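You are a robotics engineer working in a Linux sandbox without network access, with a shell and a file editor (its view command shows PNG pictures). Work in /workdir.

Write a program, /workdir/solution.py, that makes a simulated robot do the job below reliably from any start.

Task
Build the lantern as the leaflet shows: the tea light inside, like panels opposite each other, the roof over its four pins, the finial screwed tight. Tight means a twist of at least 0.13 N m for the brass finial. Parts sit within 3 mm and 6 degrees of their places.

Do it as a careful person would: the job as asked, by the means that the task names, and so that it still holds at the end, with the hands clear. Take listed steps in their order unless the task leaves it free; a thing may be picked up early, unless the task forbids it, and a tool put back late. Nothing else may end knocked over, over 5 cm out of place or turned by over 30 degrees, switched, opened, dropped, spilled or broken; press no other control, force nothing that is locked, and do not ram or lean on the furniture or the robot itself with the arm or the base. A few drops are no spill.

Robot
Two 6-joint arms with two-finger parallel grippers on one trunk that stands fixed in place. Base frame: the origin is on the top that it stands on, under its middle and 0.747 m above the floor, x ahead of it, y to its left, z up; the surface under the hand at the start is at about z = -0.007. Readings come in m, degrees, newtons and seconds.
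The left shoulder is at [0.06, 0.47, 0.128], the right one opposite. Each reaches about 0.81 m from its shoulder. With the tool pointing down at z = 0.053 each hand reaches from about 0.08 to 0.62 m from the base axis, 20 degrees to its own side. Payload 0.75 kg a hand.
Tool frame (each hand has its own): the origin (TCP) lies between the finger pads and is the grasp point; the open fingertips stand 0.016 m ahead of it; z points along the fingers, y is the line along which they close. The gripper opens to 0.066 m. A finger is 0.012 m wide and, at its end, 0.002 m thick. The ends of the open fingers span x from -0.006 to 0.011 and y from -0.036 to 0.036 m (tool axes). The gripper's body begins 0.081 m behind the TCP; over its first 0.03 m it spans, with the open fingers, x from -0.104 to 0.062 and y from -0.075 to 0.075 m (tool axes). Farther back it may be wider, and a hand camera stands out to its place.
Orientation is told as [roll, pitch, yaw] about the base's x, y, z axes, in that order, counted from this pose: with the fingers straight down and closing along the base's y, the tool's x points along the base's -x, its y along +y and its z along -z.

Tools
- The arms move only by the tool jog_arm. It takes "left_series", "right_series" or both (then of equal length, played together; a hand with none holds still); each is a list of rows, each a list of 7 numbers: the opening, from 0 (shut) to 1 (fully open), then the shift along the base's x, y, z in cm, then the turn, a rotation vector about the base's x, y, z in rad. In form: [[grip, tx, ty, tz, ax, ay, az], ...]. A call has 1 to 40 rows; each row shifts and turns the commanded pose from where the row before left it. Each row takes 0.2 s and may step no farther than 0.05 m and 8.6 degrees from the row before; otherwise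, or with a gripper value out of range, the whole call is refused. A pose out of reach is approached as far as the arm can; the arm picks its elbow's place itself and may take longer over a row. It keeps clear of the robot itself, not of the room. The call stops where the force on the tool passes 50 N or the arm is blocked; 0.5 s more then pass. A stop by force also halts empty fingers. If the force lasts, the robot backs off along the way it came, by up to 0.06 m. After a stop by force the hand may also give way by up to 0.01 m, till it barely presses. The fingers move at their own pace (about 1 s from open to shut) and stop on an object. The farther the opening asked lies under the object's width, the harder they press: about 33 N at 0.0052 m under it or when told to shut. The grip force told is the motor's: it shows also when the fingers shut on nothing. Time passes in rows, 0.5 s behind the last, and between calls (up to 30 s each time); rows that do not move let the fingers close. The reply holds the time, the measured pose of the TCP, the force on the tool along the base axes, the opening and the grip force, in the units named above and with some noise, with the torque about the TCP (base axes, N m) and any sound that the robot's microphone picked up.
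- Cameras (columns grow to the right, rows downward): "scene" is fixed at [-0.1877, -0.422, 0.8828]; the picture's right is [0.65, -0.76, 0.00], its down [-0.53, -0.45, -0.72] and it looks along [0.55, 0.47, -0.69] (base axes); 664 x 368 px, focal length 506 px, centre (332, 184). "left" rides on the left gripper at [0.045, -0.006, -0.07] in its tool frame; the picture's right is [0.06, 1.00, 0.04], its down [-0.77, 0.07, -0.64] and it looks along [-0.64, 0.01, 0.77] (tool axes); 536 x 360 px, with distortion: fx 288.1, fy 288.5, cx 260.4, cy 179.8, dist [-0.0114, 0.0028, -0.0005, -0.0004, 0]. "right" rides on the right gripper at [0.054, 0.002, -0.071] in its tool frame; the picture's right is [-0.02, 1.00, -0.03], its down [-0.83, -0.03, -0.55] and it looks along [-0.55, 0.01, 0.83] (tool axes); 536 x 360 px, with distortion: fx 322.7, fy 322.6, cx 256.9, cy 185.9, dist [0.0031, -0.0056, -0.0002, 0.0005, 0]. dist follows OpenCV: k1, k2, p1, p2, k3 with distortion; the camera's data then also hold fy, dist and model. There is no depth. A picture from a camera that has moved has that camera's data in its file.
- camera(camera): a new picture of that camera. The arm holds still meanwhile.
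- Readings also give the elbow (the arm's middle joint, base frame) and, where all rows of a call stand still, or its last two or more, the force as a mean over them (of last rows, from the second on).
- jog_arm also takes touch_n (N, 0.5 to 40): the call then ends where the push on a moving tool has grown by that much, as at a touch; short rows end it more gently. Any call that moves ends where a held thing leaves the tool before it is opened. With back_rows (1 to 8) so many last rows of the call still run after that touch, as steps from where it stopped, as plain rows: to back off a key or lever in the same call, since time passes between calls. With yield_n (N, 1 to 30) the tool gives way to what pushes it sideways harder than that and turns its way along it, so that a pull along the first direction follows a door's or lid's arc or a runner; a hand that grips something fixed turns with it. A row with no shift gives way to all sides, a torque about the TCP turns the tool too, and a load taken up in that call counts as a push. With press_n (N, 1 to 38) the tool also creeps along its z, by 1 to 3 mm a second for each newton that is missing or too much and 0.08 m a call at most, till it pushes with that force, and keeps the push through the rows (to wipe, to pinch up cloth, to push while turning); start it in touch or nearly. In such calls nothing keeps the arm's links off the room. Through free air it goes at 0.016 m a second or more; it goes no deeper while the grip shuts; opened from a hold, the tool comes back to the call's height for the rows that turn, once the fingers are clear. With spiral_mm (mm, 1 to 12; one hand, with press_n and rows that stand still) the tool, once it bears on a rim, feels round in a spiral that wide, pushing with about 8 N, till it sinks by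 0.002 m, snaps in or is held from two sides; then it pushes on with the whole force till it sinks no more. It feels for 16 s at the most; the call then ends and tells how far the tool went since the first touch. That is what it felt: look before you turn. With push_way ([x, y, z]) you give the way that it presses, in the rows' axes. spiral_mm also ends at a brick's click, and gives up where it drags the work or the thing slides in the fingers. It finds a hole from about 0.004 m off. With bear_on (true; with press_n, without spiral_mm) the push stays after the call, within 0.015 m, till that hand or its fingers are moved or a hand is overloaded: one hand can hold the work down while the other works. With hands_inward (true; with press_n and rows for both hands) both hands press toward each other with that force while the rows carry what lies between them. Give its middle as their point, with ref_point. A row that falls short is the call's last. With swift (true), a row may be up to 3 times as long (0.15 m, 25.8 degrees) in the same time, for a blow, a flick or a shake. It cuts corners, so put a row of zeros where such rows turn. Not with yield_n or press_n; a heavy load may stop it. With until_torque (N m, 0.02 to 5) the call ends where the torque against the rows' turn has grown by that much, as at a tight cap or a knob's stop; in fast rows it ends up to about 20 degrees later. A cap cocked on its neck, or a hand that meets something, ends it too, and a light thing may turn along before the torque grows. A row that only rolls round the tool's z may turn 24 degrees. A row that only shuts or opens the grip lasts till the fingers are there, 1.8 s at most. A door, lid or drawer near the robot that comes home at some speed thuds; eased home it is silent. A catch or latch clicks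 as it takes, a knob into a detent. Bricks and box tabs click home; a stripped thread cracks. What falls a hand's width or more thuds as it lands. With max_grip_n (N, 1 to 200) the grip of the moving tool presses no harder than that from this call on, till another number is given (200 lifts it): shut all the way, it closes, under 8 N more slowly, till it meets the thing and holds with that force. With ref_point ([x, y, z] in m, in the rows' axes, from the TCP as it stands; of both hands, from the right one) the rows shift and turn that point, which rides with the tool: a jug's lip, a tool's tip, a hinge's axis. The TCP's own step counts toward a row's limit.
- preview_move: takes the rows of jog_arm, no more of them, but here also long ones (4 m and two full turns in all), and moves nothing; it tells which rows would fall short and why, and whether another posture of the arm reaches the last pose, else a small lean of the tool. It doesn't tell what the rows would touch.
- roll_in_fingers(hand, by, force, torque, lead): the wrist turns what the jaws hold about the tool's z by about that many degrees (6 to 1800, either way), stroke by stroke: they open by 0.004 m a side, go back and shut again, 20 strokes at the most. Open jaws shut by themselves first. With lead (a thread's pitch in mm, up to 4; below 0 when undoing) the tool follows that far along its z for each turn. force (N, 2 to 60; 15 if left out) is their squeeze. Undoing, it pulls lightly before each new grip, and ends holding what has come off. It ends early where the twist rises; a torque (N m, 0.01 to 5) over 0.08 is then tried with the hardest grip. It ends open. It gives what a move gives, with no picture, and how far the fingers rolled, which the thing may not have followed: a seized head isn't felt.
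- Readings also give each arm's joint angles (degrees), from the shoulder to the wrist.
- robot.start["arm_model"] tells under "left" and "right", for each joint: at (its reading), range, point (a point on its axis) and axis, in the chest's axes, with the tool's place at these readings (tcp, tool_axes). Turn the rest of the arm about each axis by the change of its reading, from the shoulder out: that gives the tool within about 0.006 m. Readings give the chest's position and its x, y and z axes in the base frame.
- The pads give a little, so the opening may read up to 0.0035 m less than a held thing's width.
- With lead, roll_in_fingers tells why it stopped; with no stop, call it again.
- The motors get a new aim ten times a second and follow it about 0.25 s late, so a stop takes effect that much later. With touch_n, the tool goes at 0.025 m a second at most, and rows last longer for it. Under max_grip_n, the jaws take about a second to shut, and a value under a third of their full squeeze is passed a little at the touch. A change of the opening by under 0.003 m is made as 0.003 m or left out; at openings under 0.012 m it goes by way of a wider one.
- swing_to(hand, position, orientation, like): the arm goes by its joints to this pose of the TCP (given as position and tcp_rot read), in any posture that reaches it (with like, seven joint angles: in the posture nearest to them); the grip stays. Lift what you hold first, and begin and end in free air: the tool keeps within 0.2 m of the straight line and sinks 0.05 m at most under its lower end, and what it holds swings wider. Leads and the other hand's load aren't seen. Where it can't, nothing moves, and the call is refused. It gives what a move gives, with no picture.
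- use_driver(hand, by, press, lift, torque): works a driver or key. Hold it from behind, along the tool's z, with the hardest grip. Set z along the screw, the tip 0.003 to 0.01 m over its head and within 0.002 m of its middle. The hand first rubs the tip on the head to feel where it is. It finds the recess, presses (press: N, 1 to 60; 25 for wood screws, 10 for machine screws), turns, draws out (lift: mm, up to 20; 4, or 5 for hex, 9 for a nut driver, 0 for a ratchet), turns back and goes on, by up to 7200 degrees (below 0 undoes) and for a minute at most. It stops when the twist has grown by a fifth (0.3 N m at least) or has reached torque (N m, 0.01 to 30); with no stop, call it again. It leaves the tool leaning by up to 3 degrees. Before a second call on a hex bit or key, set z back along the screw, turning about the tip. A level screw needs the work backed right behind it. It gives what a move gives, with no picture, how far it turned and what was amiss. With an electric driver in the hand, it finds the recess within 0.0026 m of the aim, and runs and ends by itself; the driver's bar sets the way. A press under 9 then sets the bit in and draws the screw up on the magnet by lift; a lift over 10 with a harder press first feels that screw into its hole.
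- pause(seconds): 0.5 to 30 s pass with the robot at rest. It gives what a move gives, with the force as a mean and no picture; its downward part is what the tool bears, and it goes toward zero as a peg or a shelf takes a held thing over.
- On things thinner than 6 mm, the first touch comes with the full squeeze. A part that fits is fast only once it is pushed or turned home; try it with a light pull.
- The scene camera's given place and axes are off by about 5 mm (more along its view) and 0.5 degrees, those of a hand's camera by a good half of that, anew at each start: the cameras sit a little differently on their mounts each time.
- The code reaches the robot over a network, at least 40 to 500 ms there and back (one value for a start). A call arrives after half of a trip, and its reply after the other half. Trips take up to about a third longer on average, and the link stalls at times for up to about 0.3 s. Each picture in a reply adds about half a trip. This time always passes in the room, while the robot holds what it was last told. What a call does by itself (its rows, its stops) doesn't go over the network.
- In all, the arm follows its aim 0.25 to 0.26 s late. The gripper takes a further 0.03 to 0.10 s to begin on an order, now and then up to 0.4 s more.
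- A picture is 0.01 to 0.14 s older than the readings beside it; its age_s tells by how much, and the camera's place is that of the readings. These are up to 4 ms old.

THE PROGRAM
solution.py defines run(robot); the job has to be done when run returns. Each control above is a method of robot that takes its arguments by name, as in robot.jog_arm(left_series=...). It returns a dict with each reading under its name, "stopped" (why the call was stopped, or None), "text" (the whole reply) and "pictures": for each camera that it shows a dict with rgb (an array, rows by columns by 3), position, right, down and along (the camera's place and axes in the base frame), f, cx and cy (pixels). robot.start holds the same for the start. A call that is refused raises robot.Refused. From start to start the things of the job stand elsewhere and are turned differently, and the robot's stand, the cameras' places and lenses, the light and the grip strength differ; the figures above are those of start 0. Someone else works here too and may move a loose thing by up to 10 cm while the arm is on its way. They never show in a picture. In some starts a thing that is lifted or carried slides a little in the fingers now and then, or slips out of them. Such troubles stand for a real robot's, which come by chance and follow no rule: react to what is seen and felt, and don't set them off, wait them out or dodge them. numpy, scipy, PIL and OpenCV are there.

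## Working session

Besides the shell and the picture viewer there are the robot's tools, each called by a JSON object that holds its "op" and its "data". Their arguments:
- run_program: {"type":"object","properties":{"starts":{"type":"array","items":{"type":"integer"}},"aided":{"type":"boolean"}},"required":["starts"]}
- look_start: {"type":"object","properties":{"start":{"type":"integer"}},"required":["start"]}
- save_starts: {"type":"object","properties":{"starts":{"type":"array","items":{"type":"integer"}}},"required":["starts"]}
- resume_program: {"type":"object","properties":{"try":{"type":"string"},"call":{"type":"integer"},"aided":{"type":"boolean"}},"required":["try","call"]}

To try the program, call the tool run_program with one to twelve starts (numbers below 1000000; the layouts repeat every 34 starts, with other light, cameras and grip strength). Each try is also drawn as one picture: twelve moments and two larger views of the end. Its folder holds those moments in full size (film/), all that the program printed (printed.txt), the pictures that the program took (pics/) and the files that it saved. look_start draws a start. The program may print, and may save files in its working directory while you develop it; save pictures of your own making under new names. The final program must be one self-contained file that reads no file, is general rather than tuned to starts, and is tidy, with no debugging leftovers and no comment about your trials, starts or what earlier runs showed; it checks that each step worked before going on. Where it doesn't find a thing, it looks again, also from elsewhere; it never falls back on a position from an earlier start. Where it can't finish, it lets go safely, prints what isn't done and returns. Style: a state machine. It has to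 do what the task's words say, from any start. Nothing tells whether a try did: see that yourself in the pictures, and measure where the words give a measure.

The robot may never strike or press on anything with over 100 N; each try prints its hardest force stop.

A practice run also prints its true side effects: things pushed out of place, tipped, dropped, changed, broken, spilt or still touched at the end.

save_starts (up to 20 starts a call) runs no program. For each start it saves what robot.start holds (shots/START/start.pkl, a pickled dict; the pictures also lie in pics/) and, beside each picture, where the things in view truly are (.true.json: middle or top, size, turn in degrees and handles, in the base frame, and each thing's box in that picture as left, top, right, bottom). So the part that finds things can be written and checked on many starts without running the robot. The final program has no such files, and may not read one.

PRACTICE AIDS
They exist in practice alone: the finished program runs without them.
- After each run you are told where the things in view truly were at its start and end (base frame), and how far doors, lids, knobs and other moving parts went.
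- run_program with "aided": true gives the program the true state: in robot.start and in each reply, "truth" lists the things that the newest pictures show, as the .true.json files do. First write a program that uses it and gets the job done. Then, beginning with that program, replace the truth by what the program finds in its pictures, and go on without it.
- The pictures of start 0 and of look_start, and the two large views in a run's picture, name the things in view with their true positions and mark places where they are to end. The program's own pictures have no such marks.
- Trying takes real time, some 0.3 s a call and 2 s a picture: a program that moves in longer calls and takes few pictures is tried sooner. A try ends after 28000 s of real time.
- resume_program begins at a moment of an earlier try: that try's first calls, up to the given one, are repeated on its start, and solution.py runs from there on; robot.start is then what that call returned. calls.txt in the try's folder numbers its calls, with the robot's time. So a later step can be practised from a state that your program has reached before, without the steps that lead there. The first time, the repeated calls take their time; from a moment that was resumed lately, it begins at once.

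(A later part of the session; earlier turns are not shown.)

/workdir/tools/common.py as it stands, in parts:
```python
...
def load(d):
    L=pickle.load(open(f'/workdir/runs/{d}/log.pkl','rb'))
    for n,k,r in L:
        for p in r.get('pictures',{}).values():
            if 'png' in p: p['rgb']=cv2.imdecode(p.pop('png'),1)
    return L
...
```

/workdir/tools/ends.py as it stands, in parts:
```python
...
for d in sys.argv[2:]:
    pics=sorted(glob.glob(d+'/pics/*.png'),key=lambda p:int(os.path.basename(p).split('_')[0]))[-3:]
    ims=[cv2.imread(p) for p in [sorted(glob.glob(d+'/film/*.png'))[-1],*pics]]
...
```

View /workdir/view/ends_c.png

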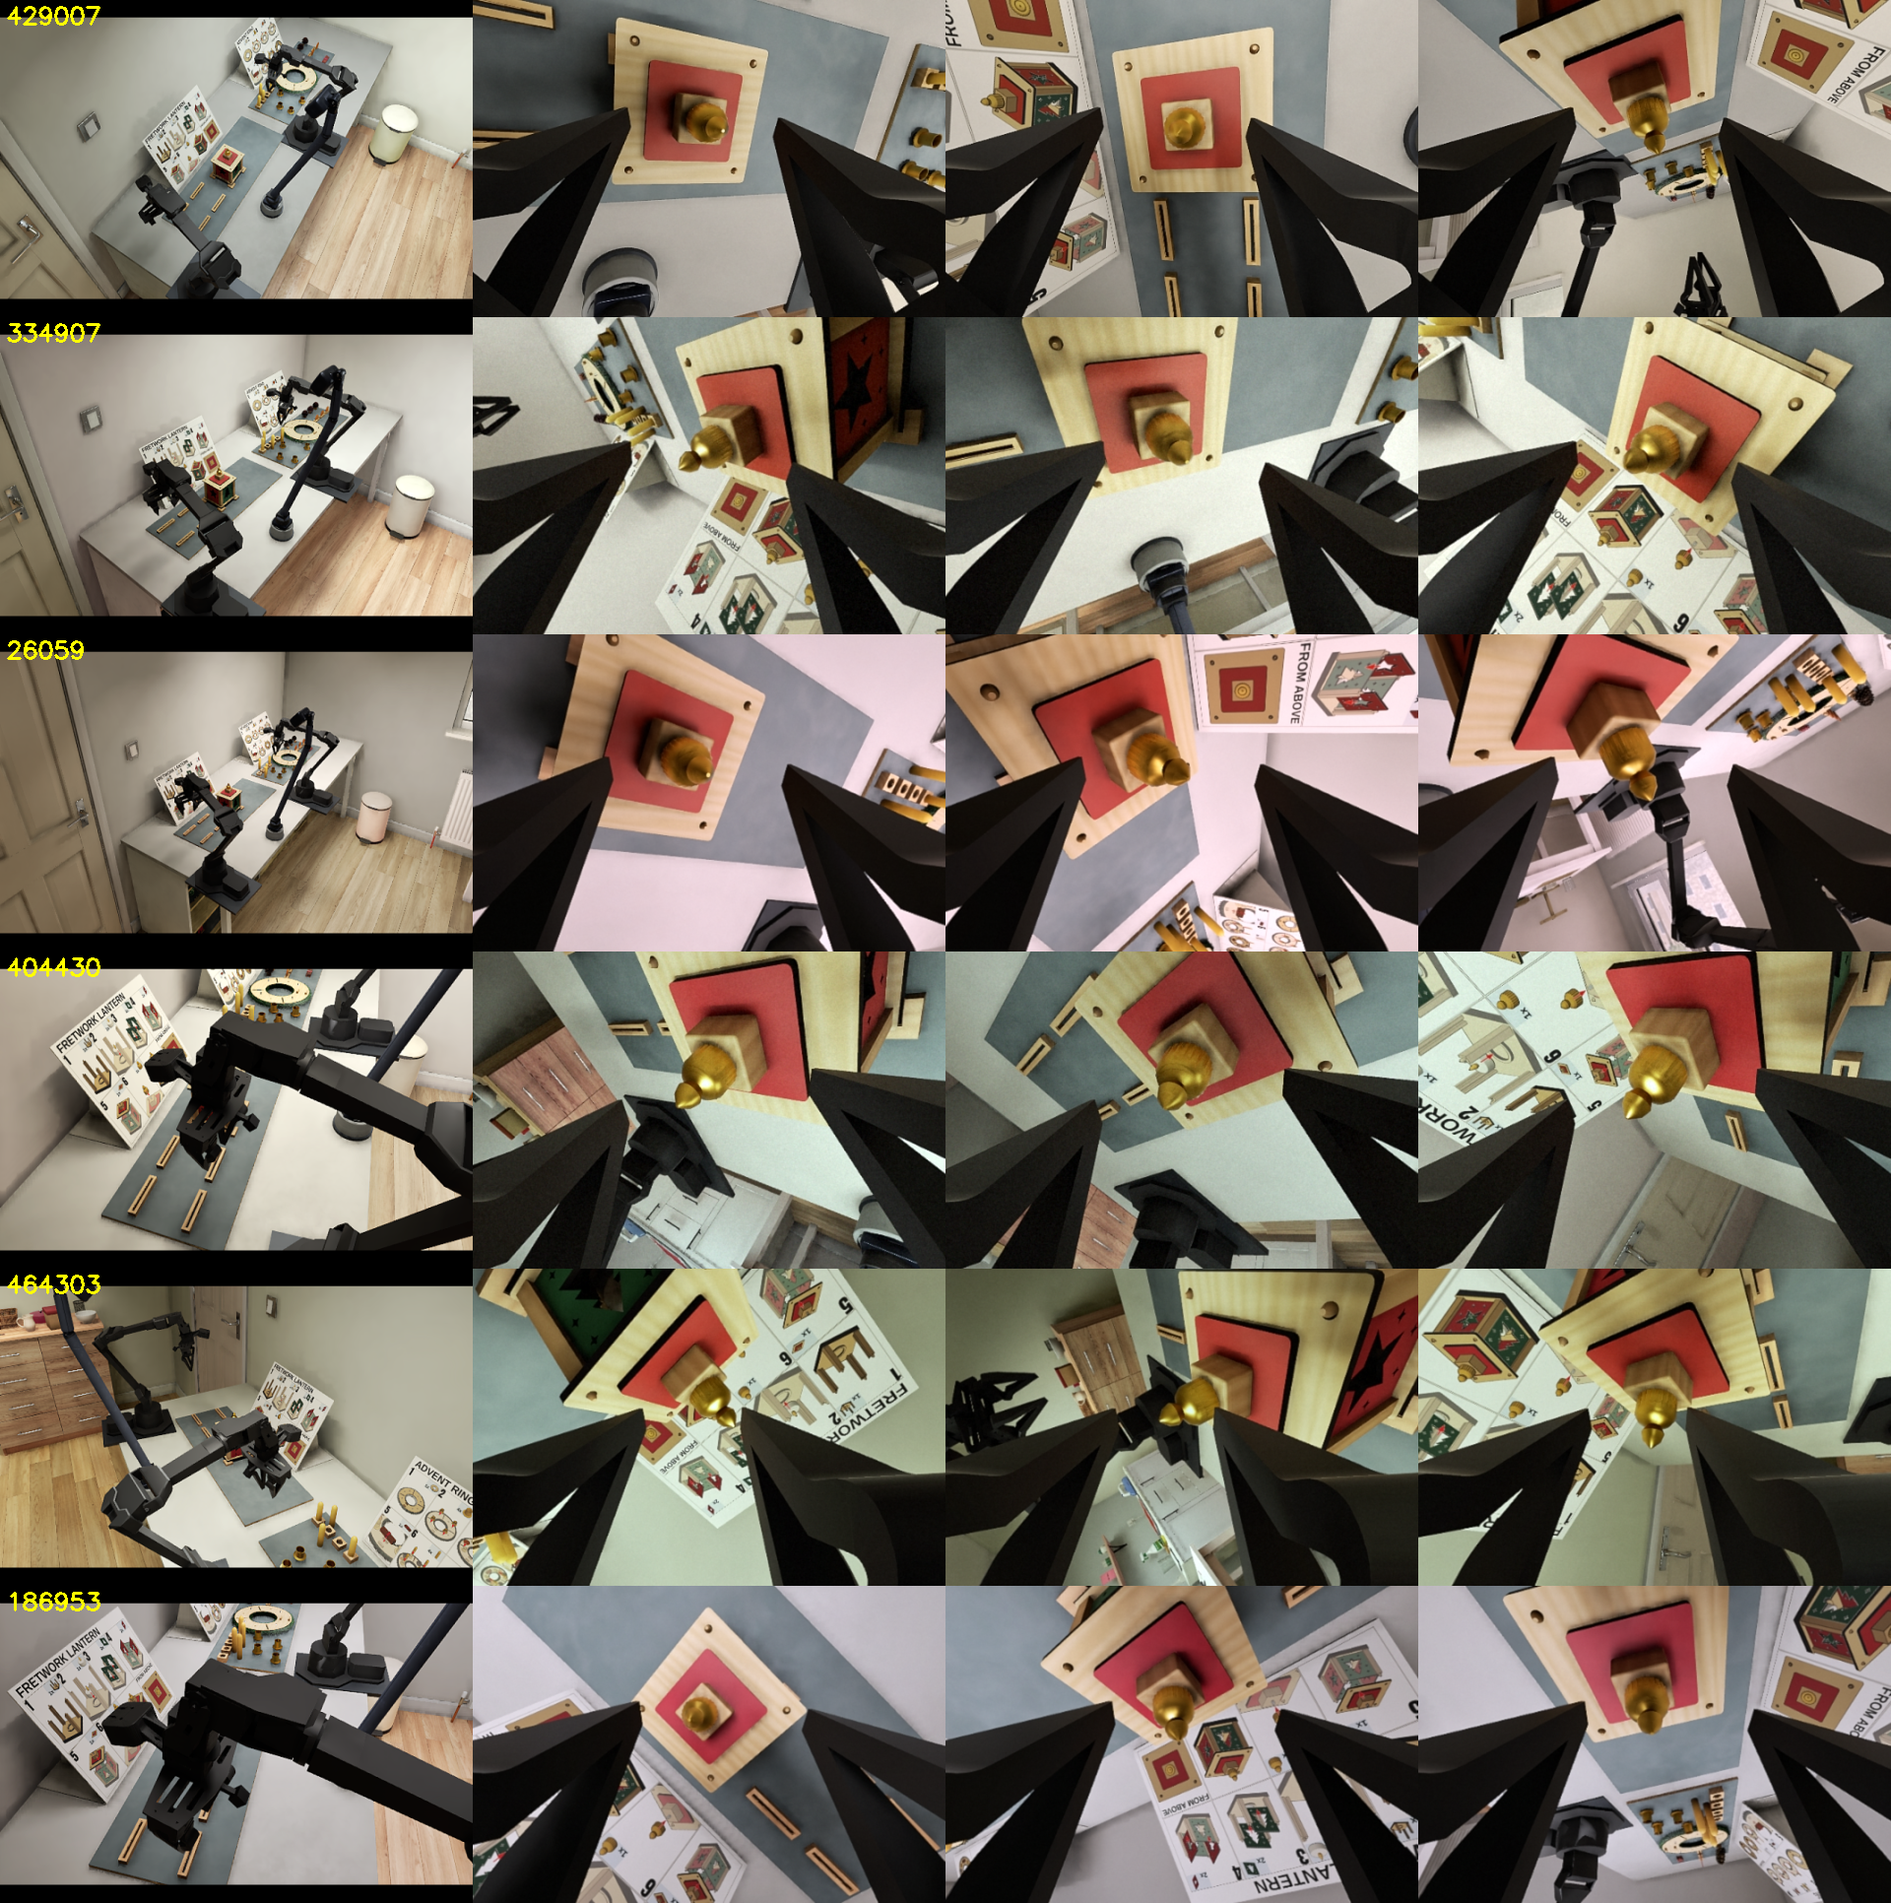

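View /workdir/view/ends_d.png

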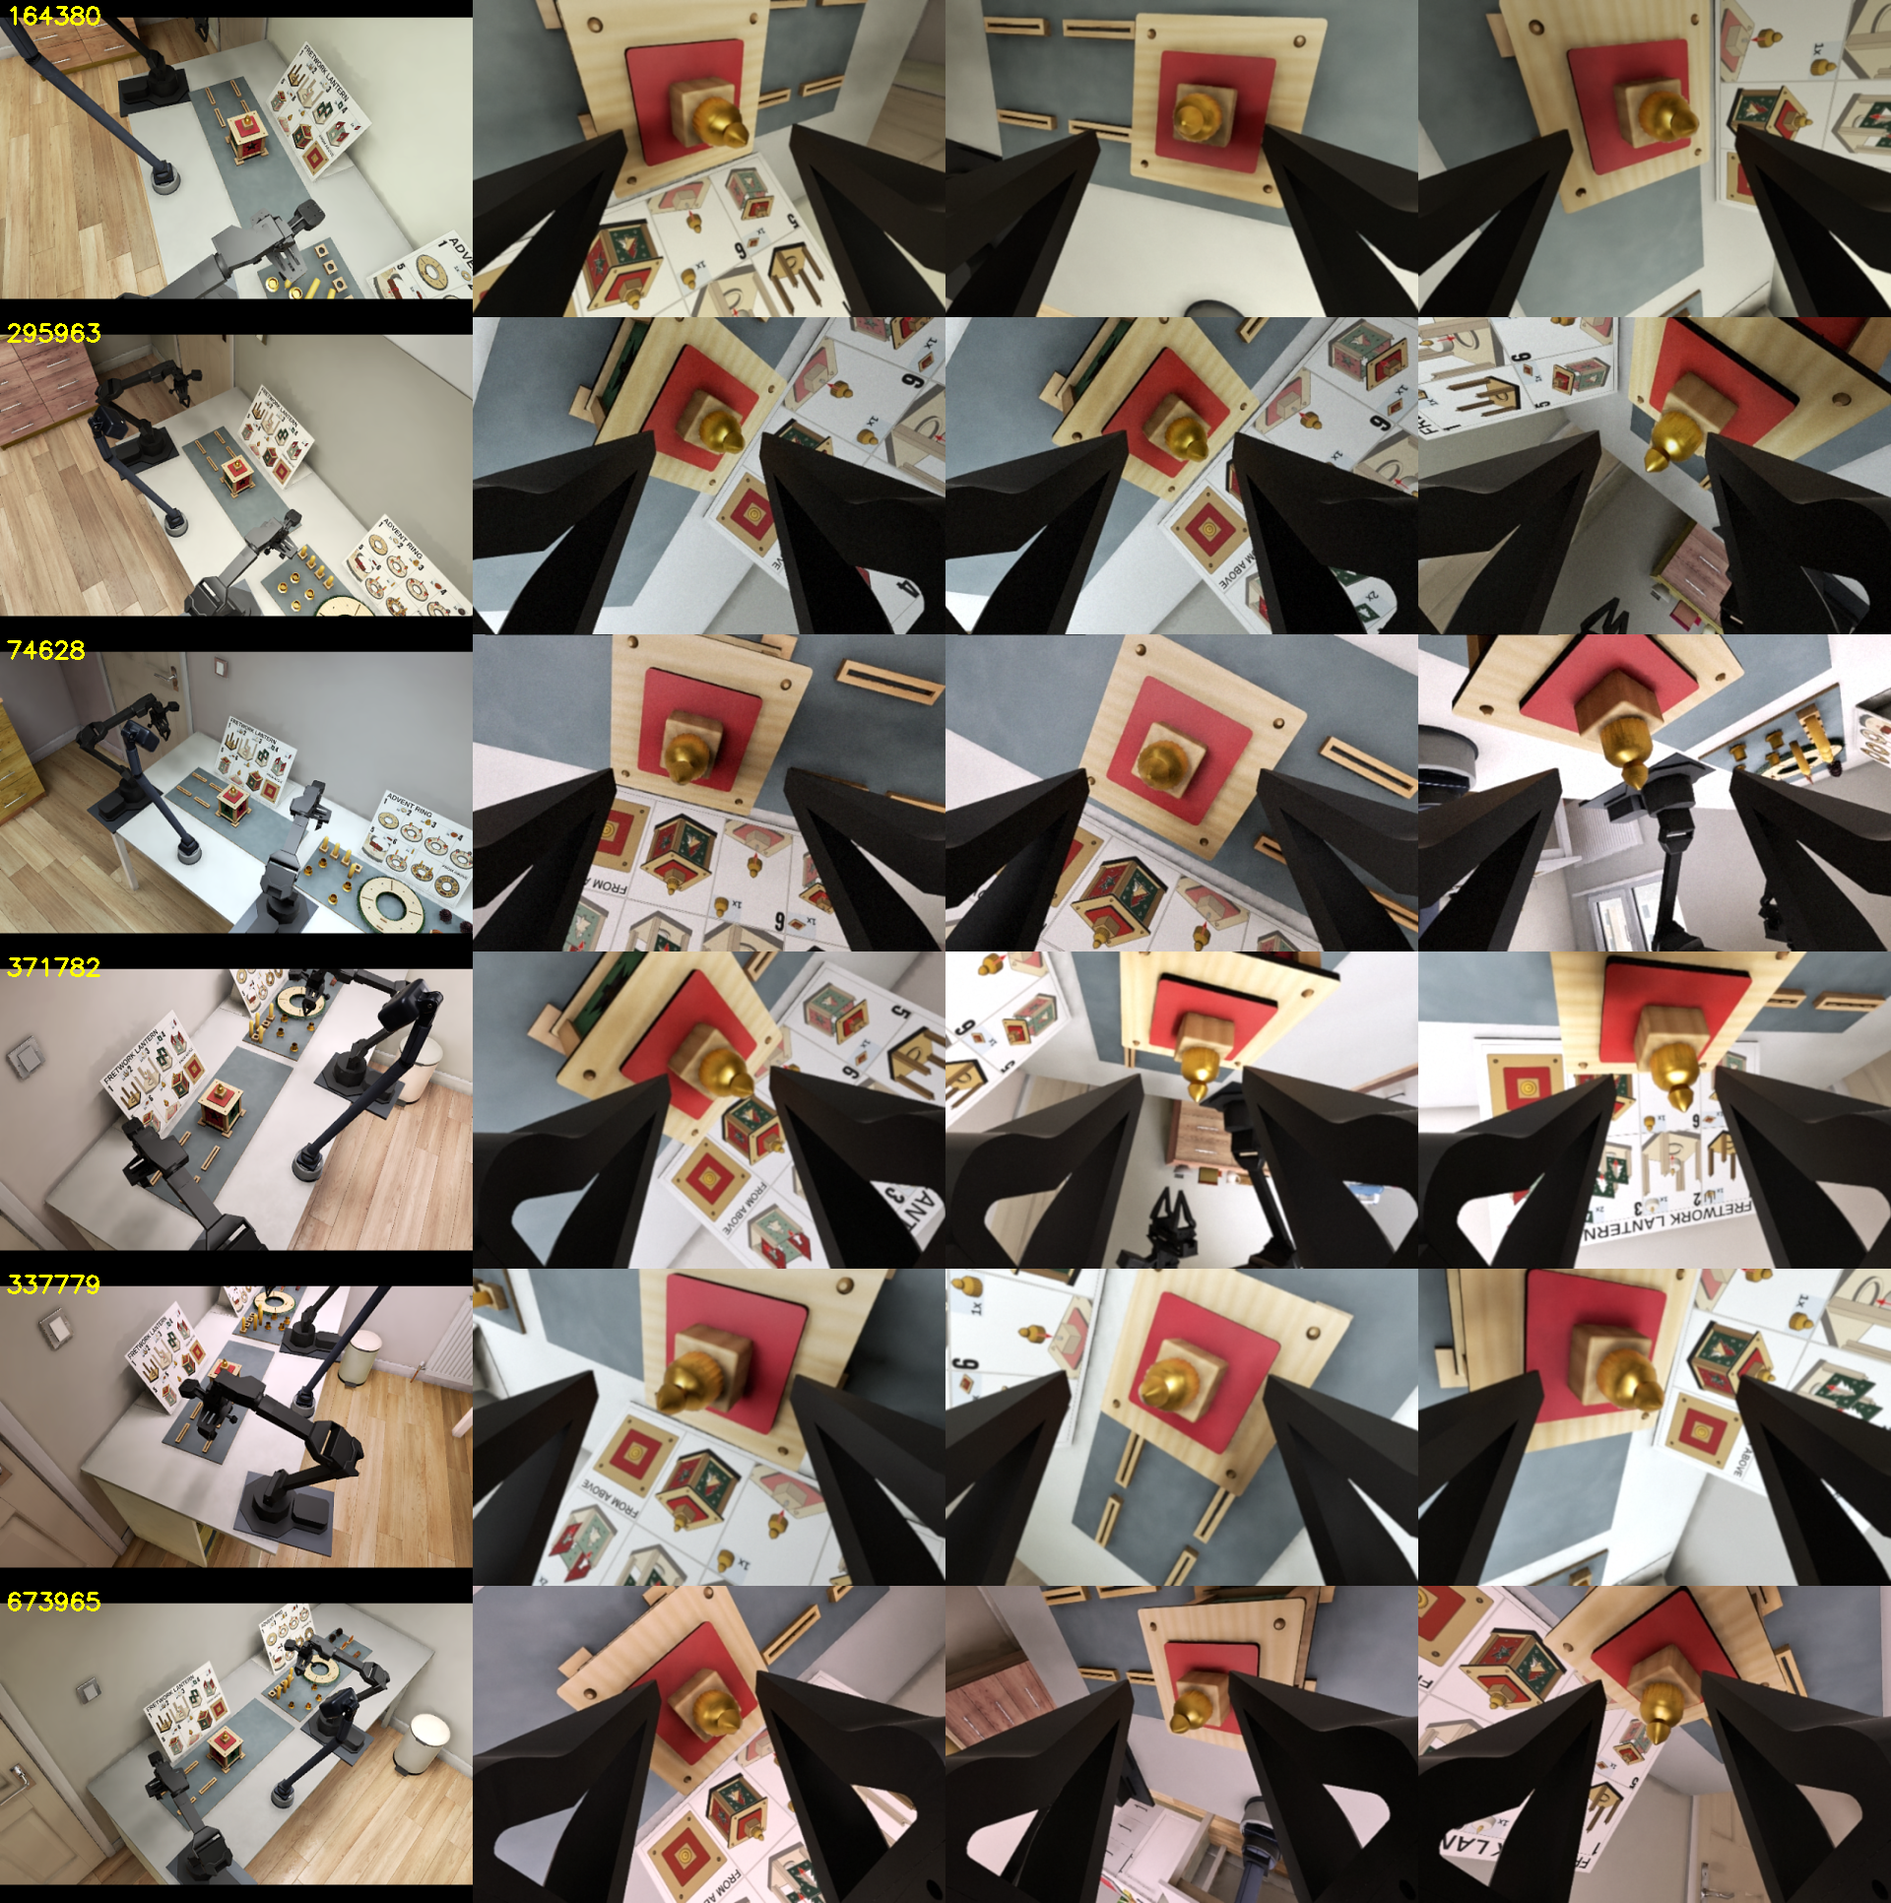

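View /workdir/runs/048_start334907/film.png

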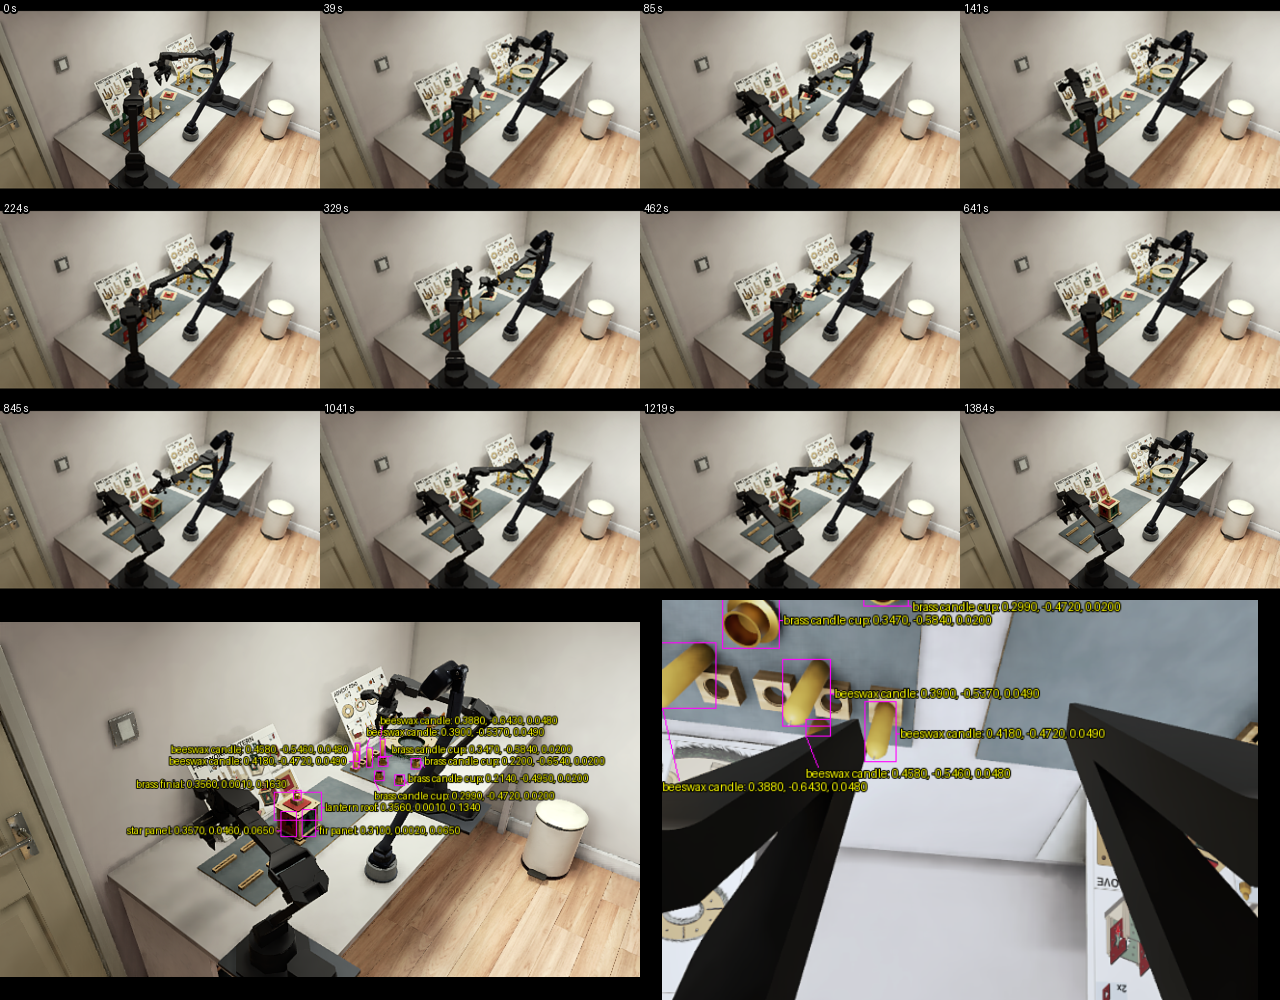

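```bash
cd /workdir && cat > tools/inside.py <<'E'
"""inside.py OUT RUNDIR...: per try, the hand picture that looks most steeply into the lantern after the last panel"""
import sys,glob,cv2,json,numpy as np,os,itertools
tiles=[]
for d in sys.argv[2:]:
    P=sorted((p for p in glob.glob(d+'/pics/*.png') if 'scene' not in p),key=lambda p:int(os.path.basename(p).split('_')[0]))
    runs=[(s,list(g)) for s,g in itertools.groupby(P,key=lambda p:'left' in os.path.basename(p))]
    print(d.split('start')[-1],' '.join(('L' if s else 'R')+str(len(g)) for s,g in runs))
    long=[i for i,(s,g) in enumerate(runs) if not s and len(g)>=11 and i>0 and len(runs[i-1][1])==4]
    i=[k for k in long if len(runs[k][1])<30 and k<len(runs)-4][-1]
    g=runs[i][1][-7:-4]
    p=min(g,key=lambda p:json.load(open(p[:-3]+'json')).get('along',[0,0,0])[2])
    im=cv2.resize(cv2.imread(p),(400,268),interpolation=cv2.INTER_AREA)
    cv2.putText(im,d.split('start')[-1]+' '+os.path.basename(p)[:-4],(6,258),0,0.6,(0,255,255),2); tiles.append(im)
while len(tiles)%5: tiles.append(0*tiles[0])
cv2.imwrite(sys.argv[1],np.vstack([np.hstack(tiles[k:k+5]) for k in range(0,len(tiles),5)]))
E
cat runs/048_start334907/pics/$(ls runs/048_start334907/pics | grep json | tail -1) | head -c 500; echo; python3 tools/inside.py view/inside.png runs/046_start* runs/048_start*
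python3 - <<'E'
import cv2,glob,numpy as np
F=sorted(glob.glob('/workdir/runs/048_start334907/film/*.png')); print(cv2.imread(F[0]).shape)
T=[]
for f in F:
    im=cv2.imread(f); h,w=im.shape[:2]
    c=cv2.resize(im[int(.36*h):int(.8*h),int(.28*w):int(.64*w)],(460,420),interpolation=cv2.INTER_CUBIC)
    for x in range(0,460,46): c[::6,x]=(0,255,255)
    for y in range(0,420,42): c[y,::6]=(0,255,255)
    cv2.putText(c,f.split('/')[-1],(6,410),0,0.6,(0,0,255),2); T.append(c)
cv2.imwrite('/workdir/view/mat.png',np.vstack([np.hstack(T[k:k+4]) for k in (0,4,8)]))
E
```

```text
{"position": [0.2896, 0.0512, 0.2521], "right": [-0.2111, 0.8383, -0.5027], "down": [0.7559, 0.4661, 0.4597], "along": [0.6197, -0.283, -0.7321], "f": 266.7, "cx": 265.9, "cy": 183.0, "fy": 266.4, "dist": [-0.0035, -0.0129, -0.0008, -0.0001, 0], "model": "radial", "age_s": 0.056}
204411 L1 R1 L15 R21 L7 R4 L12 R15 L4 R15 L4 R15 L4 R18 L8 R4 L31 R3
221375 L1 R1 L15 R21 L7 R4 L12 R17 L4 R14 L4 R14 L4 R19 L12 R12 L41 R3
223627 L1 R1 L15 R22 L7 R4 L11 R1 L19 R16 L4 R11 L4 R19 L8 R4 L9 R18 L3
230192 L1 R1 L15 R22 L7 R5 L4 R8 L4 R15 L4 R16 L4 R15 L4 R20 L8 R4 L27 R3
351480 L1 R1 L15 R21 L7 R4 L12 R16 L4 R15 L3 R1 L20 R19 L8 R4 L9 R38 L3
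602792 L1 R1 L15 R21 L7 R4 L18 R14 L4 R18 L4 R14 L4 R19 L10 R4 L9 R48 L3
699158 L1 R1 L15 R21 L7 R4 L12 R14 L4 R14 L3 R1 L22 R19 L8 R4 L9 R36 L3
757244 L1 R1 L15 R21 L7 R4 L17 R15 L4 R15 L4 R15 L4 R19 L8 R4 L59 R4
771465 L1 R1 L15 R21 L7 R10 L7 R4 L12 R15 L4 R14 L3 R8 L10 R1 L19 R18 L12 R51 L3
164380 L1 R1 L15 R22 L7 R3 L1 R8 L4 R15 L4 R14 L4 R24 L4 R19 L16 R10 L18 R3
186953 L1 R1 L15 R21 L7 R4 L12 R17 L4 R18 L3 R2 L18 R18 L8 R8 L12 R36 L3
26059 L1 R1 L15 R21 L7 R4 L12 R15 L4 R15 L3 R1 L37 R19 L8 R4 L13 R46 L3
295963 L1 R1 L15 R21 L7 R4 L4 R9 L4 R14 L4 R15 L4 R14 L4 R19 L8 R8 L27 R3
334907 L1 R1 L15 R21 L7 R4 L14 R14 L4 R14 L3 R1 L18 R19 L8 R4 L12 R38 L3
337779 L1 R1 L16 R23 L7 R4 L14 R14 L4 R17 L3 R1 L18 R25 L8 R4 L9 R36 L3
371782 L1 R1 L15 R21 L7 R10 L7 R4 L19 R19 L4 R19 L3 R1 L18 R25 L7 R4 L21 R4 L57 R3
404430 L1 R1 L15 R21 L7 R3 L1 R8 L4 R13 L4 R15 L4 R15 L4 R19 L12 R9 L18 R3
429007 L1 R1 L15 R21 L7 R4 L12 R16 L4 R14 L3 R1 L19 R18 L8 R9 L9 R18 L3
464303 L1 R1 L16 R21 L7 R4 L4 R8 L4 R15 L4 R15 L4 R14 L4 R19 L13 R4 L33 R3
673965 L1 R1 L15 R22 L7 R4 L12 R15 L6 R15 L4 R14 L4 R21 L8 R4 L34 R3
74628 L1 R1 L15 R21 L7 R4 L12 R14 L4 R12 L3 R1 L18 R19 L8 R8 L9 R20 L3
(400, 640, 3)
```

View /workdir/view/inside.png

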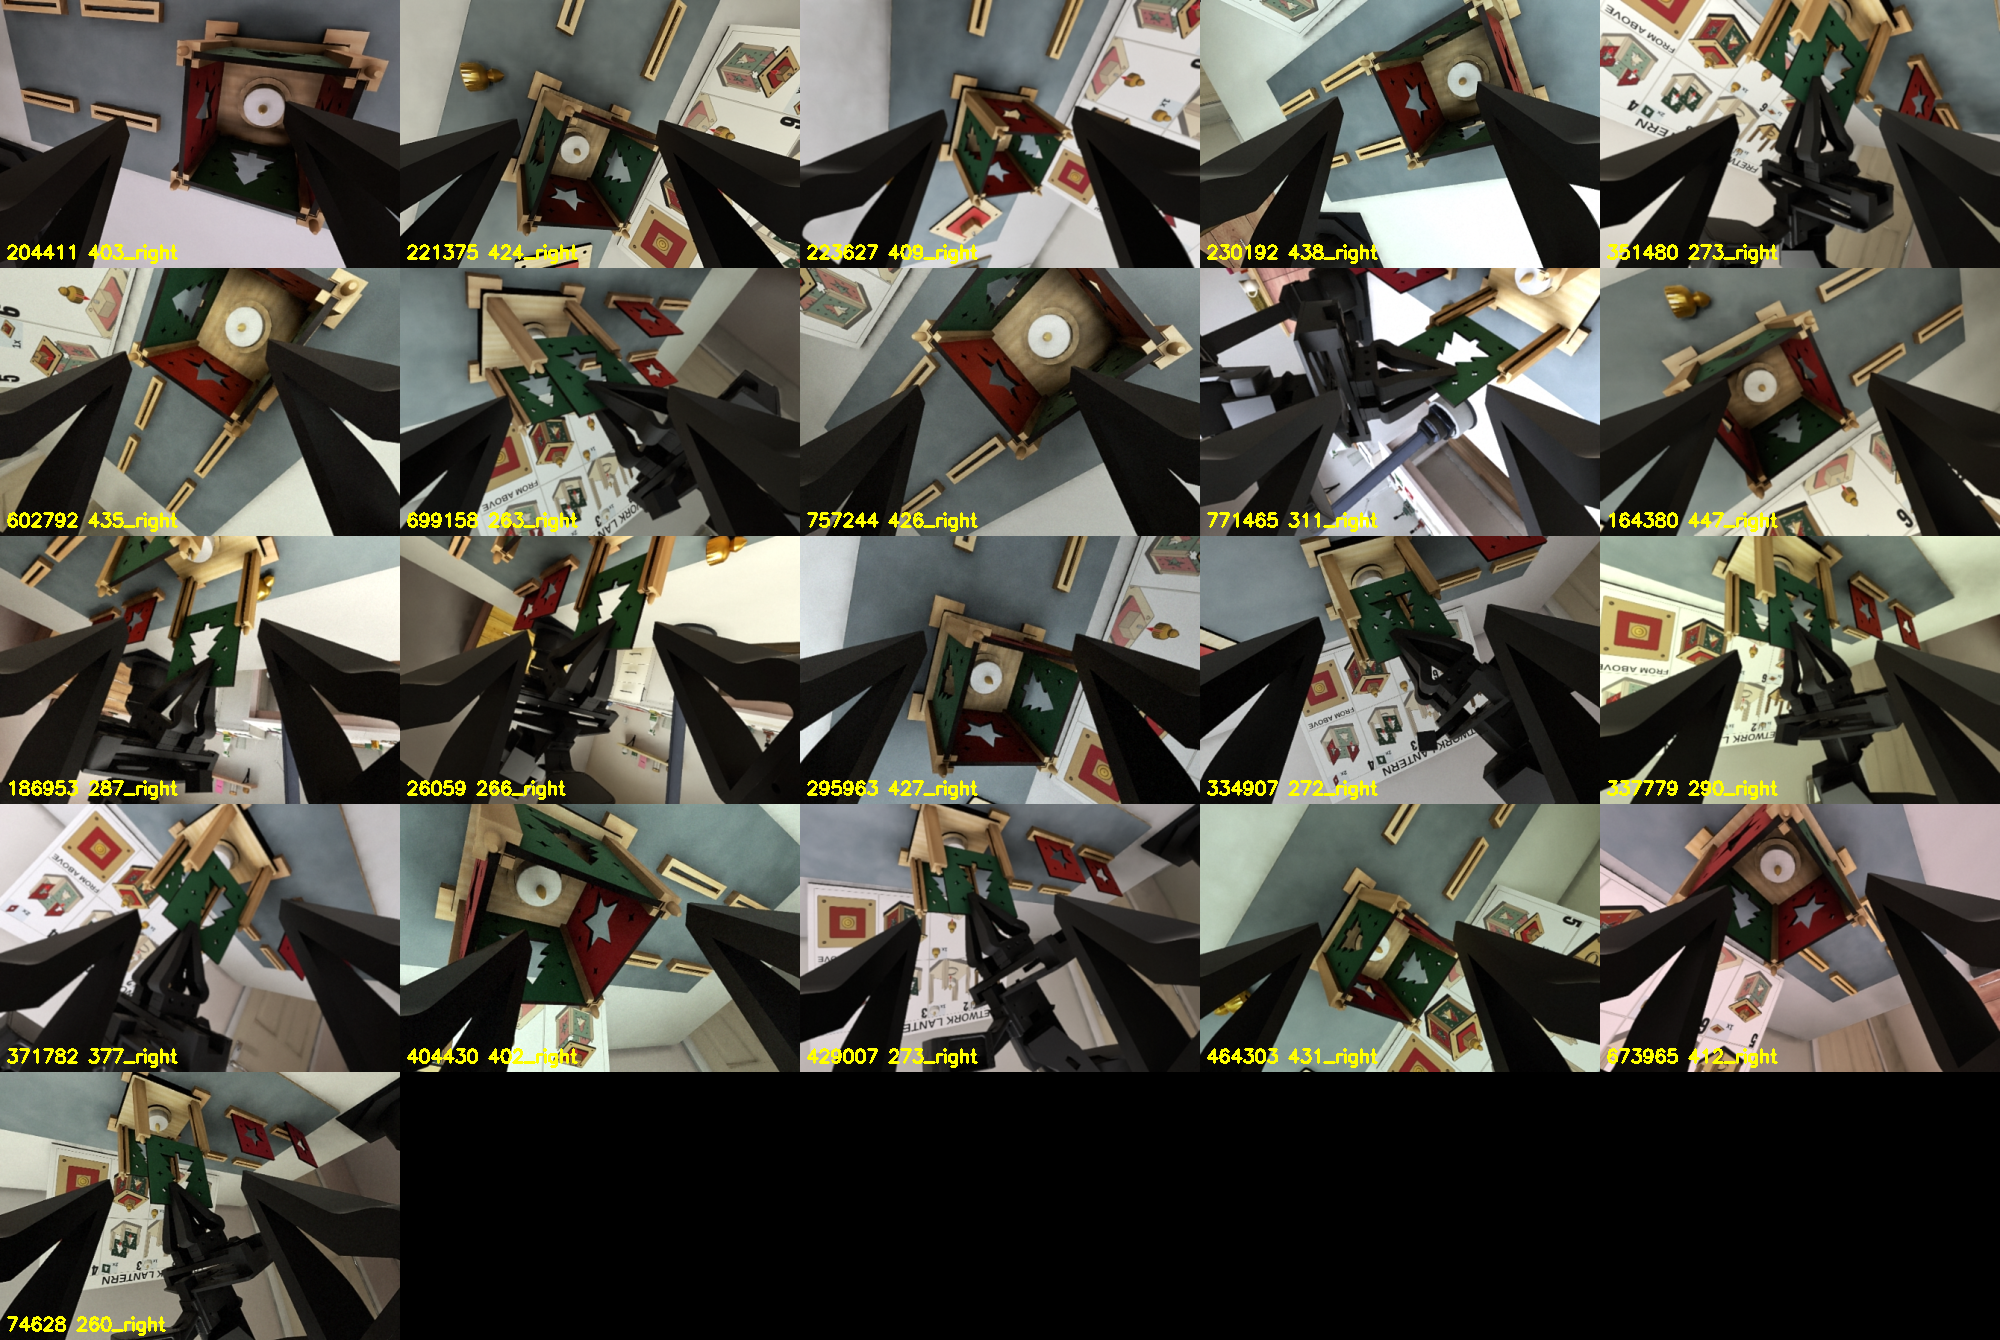

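View /workdir/view/mat.png

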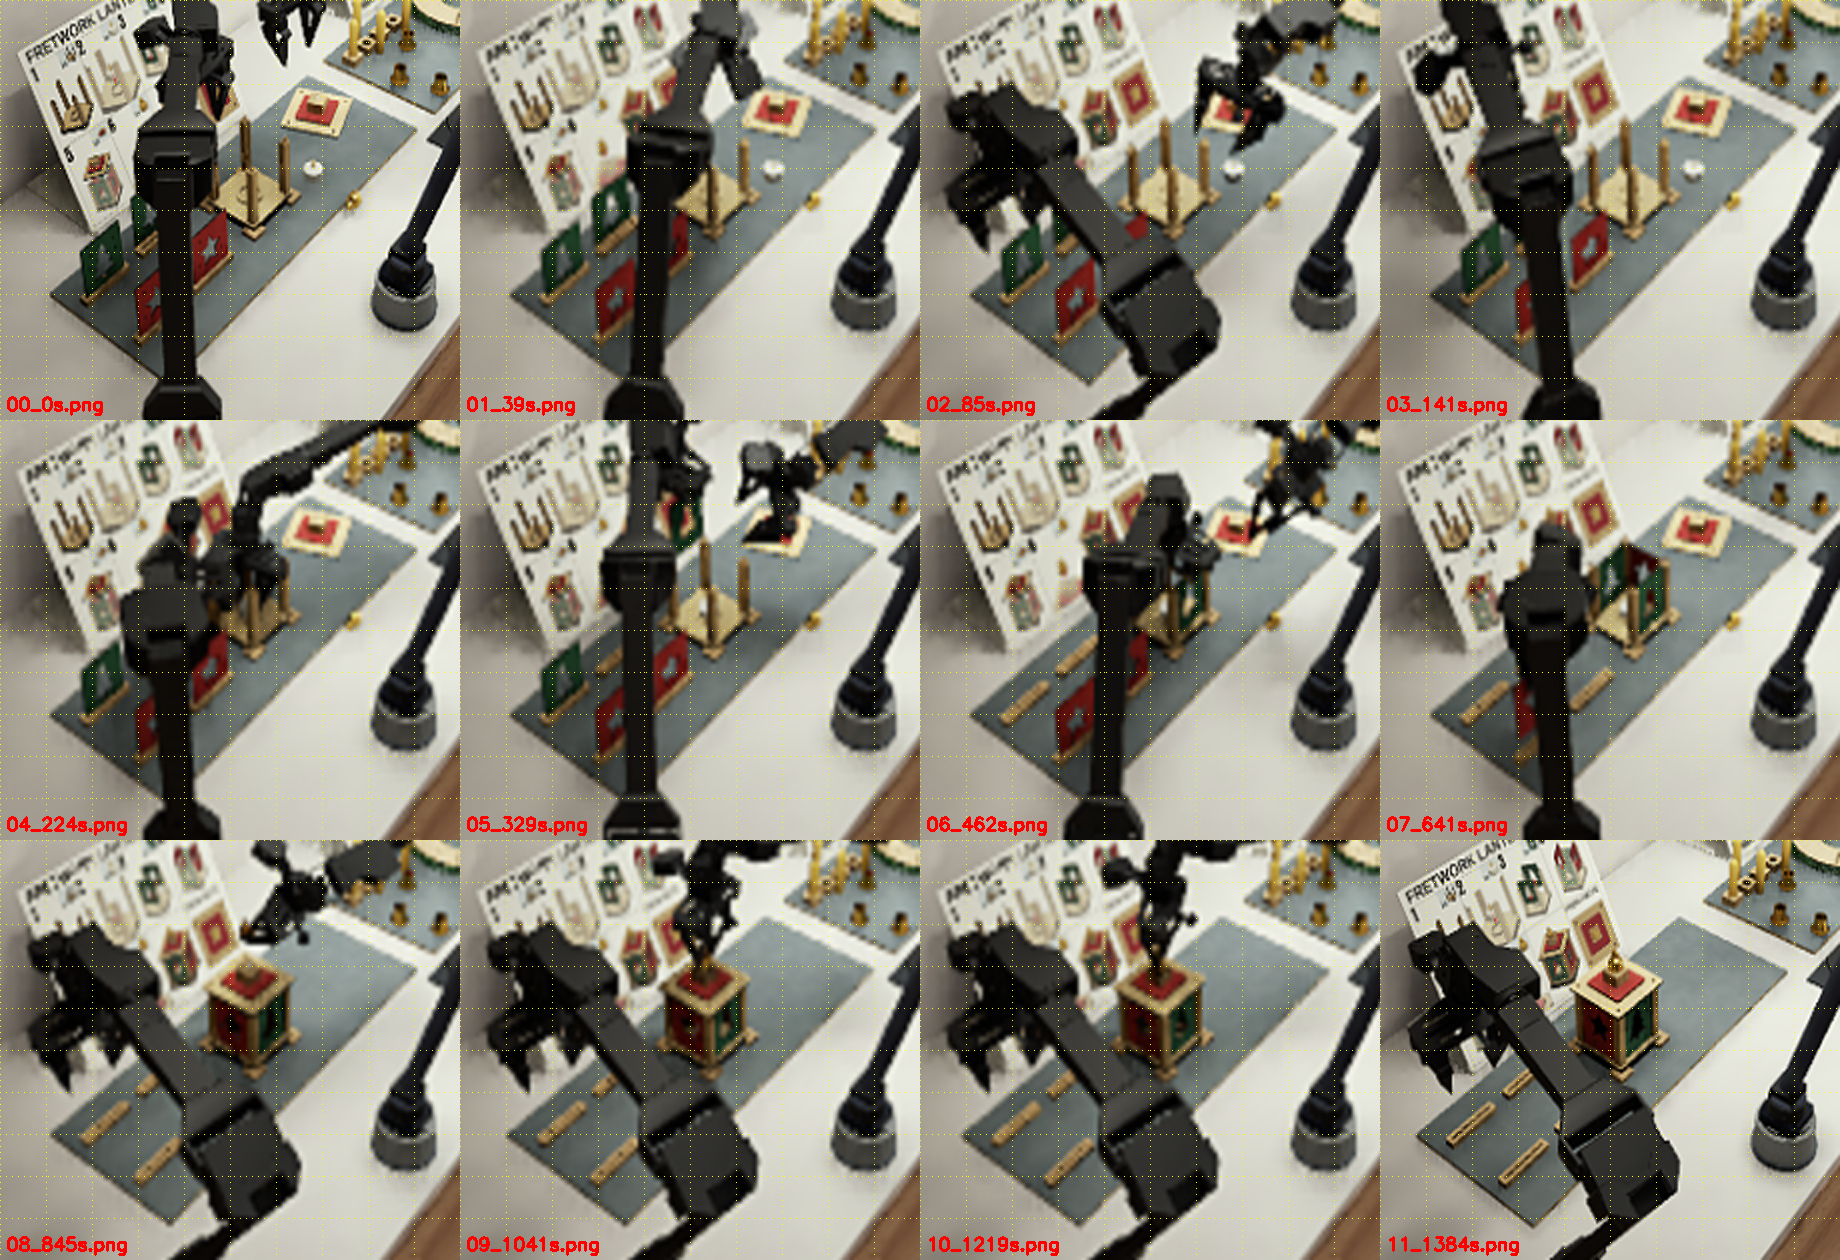

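```bash
cd /workdir && python3 - <<'E'
import glob,cv2,json,numpy as np,os,itertools
def pics(d): return sorted((p for p in glob.glob(d+'/pics/*.png') if 'scene' not in p),key=lambda p:int(os.path.basename(p).split('_')[0]))
def groups(d): return [(s,list(g)) for s,g in itertools.groupby(pics(d),key=lambda p:'left' in os.path.basename(p))]
J=lambda p: json.load(open(p[:-3]+'json'))
def tile(p,t):
    im=cv2.resize(cv2.imread(p),(400,268),interpolation=cv2.INTER_AREA); cv2.putText(im,t+' '+os.path.basename(p)[:-4],(6,258),0,0.6,(0,255,255),2); return im
T=[]
for n in '351480 699158 771465 186953 26059 334907 337779 371782 429007 74628'.split():
    d=glob.glob(f'runs/04[68]_start{n}')[0]; G=groups(d)
    i=[k for k in range(4,len(G)) if not G[k][0] and len(G[k-2][1])<=2][-1]
    g=G[i][1]; g=g[-14:-11] if n=='371782' else g[-7:-4]
    T.append(tile(min(g,key=lambda p:J(p)['along'][2]),n))
G=groups('runs/046_start771465'); i=[k for k,(s,g) in enumerate(G) if not s and len(g)==8][0]
T+=[tile(p,'771465') for p in (G[i][1][0],G[i+1][1][2],G[i+1][1][5],G[i+1][1][-1],G[i+2][1][0])]
G=groups('runs/048_start371782'); i=[k for k,(s,g) in enumerate(G) if not s and len(g)==25][0]
T+=[tile(p,'371782') for p in (G[i][1][-8],G[i][1][-6],G[i][1][-2],G[i+2][1][0],G[i+2][1][-1])]
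cv2.imwrite('view/inside2.png',np.vstack([np.hstack(T[k:k+5]) for k in range(0,len(T),5)]))
g=groups('runs/048_start334907')[-2][1]
for p in g[1::2]: print(os.path.basename(p),np.round((np.array(J(p)['position'])-J(g[1])['position'])*1000,1))
E
grep -n "def anchor" -A28 src/g_sight.py; grep -n "def descend" -A22 src/e_arm.py; grep -n "def ease" -A14 src/e_arm.py
```

```text
516_right.png [0. 0. 0.]
531_right.png [ 1.6  1.1 -4.6]
548_right.png [ 1.2  2.  -3.6]
561_right.png [ 3.   3.4 -3.4]
575_right.png [ 2.4  3.1 -4.2]
587_right.png [ 4.4  4.6 -5.3]
600_right.png [ 3.6  6.  -5.2]
612_right.png [ 4.9  5.9 -5.1]
623_right.png [ 5.7  5.4 -5.3]
640_right.png [ 6.1  5.9 -5.6]
661_right.png [ 7.1  6.3 -7.3]
680_right.png [ 7.   8.7 -7.1]
697_right.png [ 7.1  8.6 -6.7]
715_right.png [ 9.5 11.1 -7.9]
732_right.png [11.5 11.1 -9.2]
756_right.png [11.8 11.9 -8.2]
781_right.png [12.7 14.2 -5.5]
803_right.png [13.  13.9 -9. ]
822_right.png [-18.2  11.8 -10.3]
214:    def anchor(self, pictures):
215-        """Find the lantern anew, by its roof once that is on, and tie the pictures' places to it."""
216-        built = [part for part in self.parts if part.built]
217-        mark = next((part for part in built if part.kind == "roof"), self.frame)
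218-        spread = spread_of((0.001, 0.001, 0.0002), (0.05, 0.05, 0.6))
219-        fit = best_fit(mark.shape, mark.place, spread, pictures, self.besides(mark))
220-        if fit.support < 0.45 and fit.count > 150:
221-            spread = spread_of((0.02, 0.02, 0.0002), (0.05, 0.05, 5))
222-            wide = Fit(mark.shape, mark.place, spread, pictures, self.besides(mark))
223-            fit = wide if wide.slide(60, (-6, 0, 6)).hug((14, 10, 7, 5, 3)).sharpen().support > 0.6 else fit
224-        debug("anchor", fit.support, [view.count for view in fit.views], twist_of(inverse(mark.place) @ fit.place) * 1000)
225-        if fit.support < 0.4:
226-            return
227-        change = twist(twist_of(fit.place @ inverse(mark.place)))
228-        for part in built:
229-            part.place = change @ part.place
230-        for view in fit.views:
231-            left = np.linalg.inv(np.linalg.inv(spread_in(view.seen, view.picture.doubt)) + 0.3 * view.information)
232-            view.picture.place = fit.place @ inverse(view.seen)
233-            view.picture.doubt = spread_in(inverse(view.seen), left)
255:    def descend(self, point, goal, axes, within):
256-        """Steer to a goal in ever shorter steps from above, so that the joints' play is taken up downward."""
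257-        for _ in range(9):
258-            miss = carry(self.tool, point) - goal
259-            if max(norm(miss[:2]), abs(miss[2])) < within:
260-                break
261-            over = 0.008 if miss[2] < 0.0 else 0.4 * miss[2] if miss[2] > 0.0035 else 0.0
262-            self.steer(point, goal + over * Z, axes if over else None)
263-            self.servo.learn(self.q)
264-
265-    def square_up(self, goal, degrees):
266-        """Come down to a pose from a little above it, again and again till its axes are met."""
267-        for attempt in range(4):
268-            if attempt or self.tool[2, 3] < goal[2, 3] + 0.005:
269-                self.move(shifted(goal, 0.009 * Z), 0.01)
270-            self.move(goal, 0.005)
271-            if np.degrees(norm(gap_between(self.tool, goal)[1] * [0.4, 0.4, 1])) < degrees:
272-                break
273-
274-    def lower(self, point, goal, within, push, axes=None):
275-        """Go down to a goal, aiming lower by up to push while it is not met; tells whether it was."""
276-        for extra in np.arange(0, push + 1e-6, 0.0015):
277-            self.steer(point, goal - extra * Z, axes)
282:    def ease(self):
283-        """Aim each joint at where it is, so that its friction holds it both ways while the fingers work."""
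284-        self.send(self.rows_to(self.q, 0) + self.still(1))
285-
286-    def set_gap(self, gap, force=HARD):
287-        self.grip = float(np.clip(gap / FULL_GAP, 0, 1))
288-        self.rest(2, max_grip_n=force)
289-
290-
291-class Calibration:
292-    """Both arms' joint errors, the parts' scale and the frame's place, from pictures of the frame."""
293-
294-    def __init__(self, arms, frame):
295-        self.arms = arms
296-        self.first = frame
```

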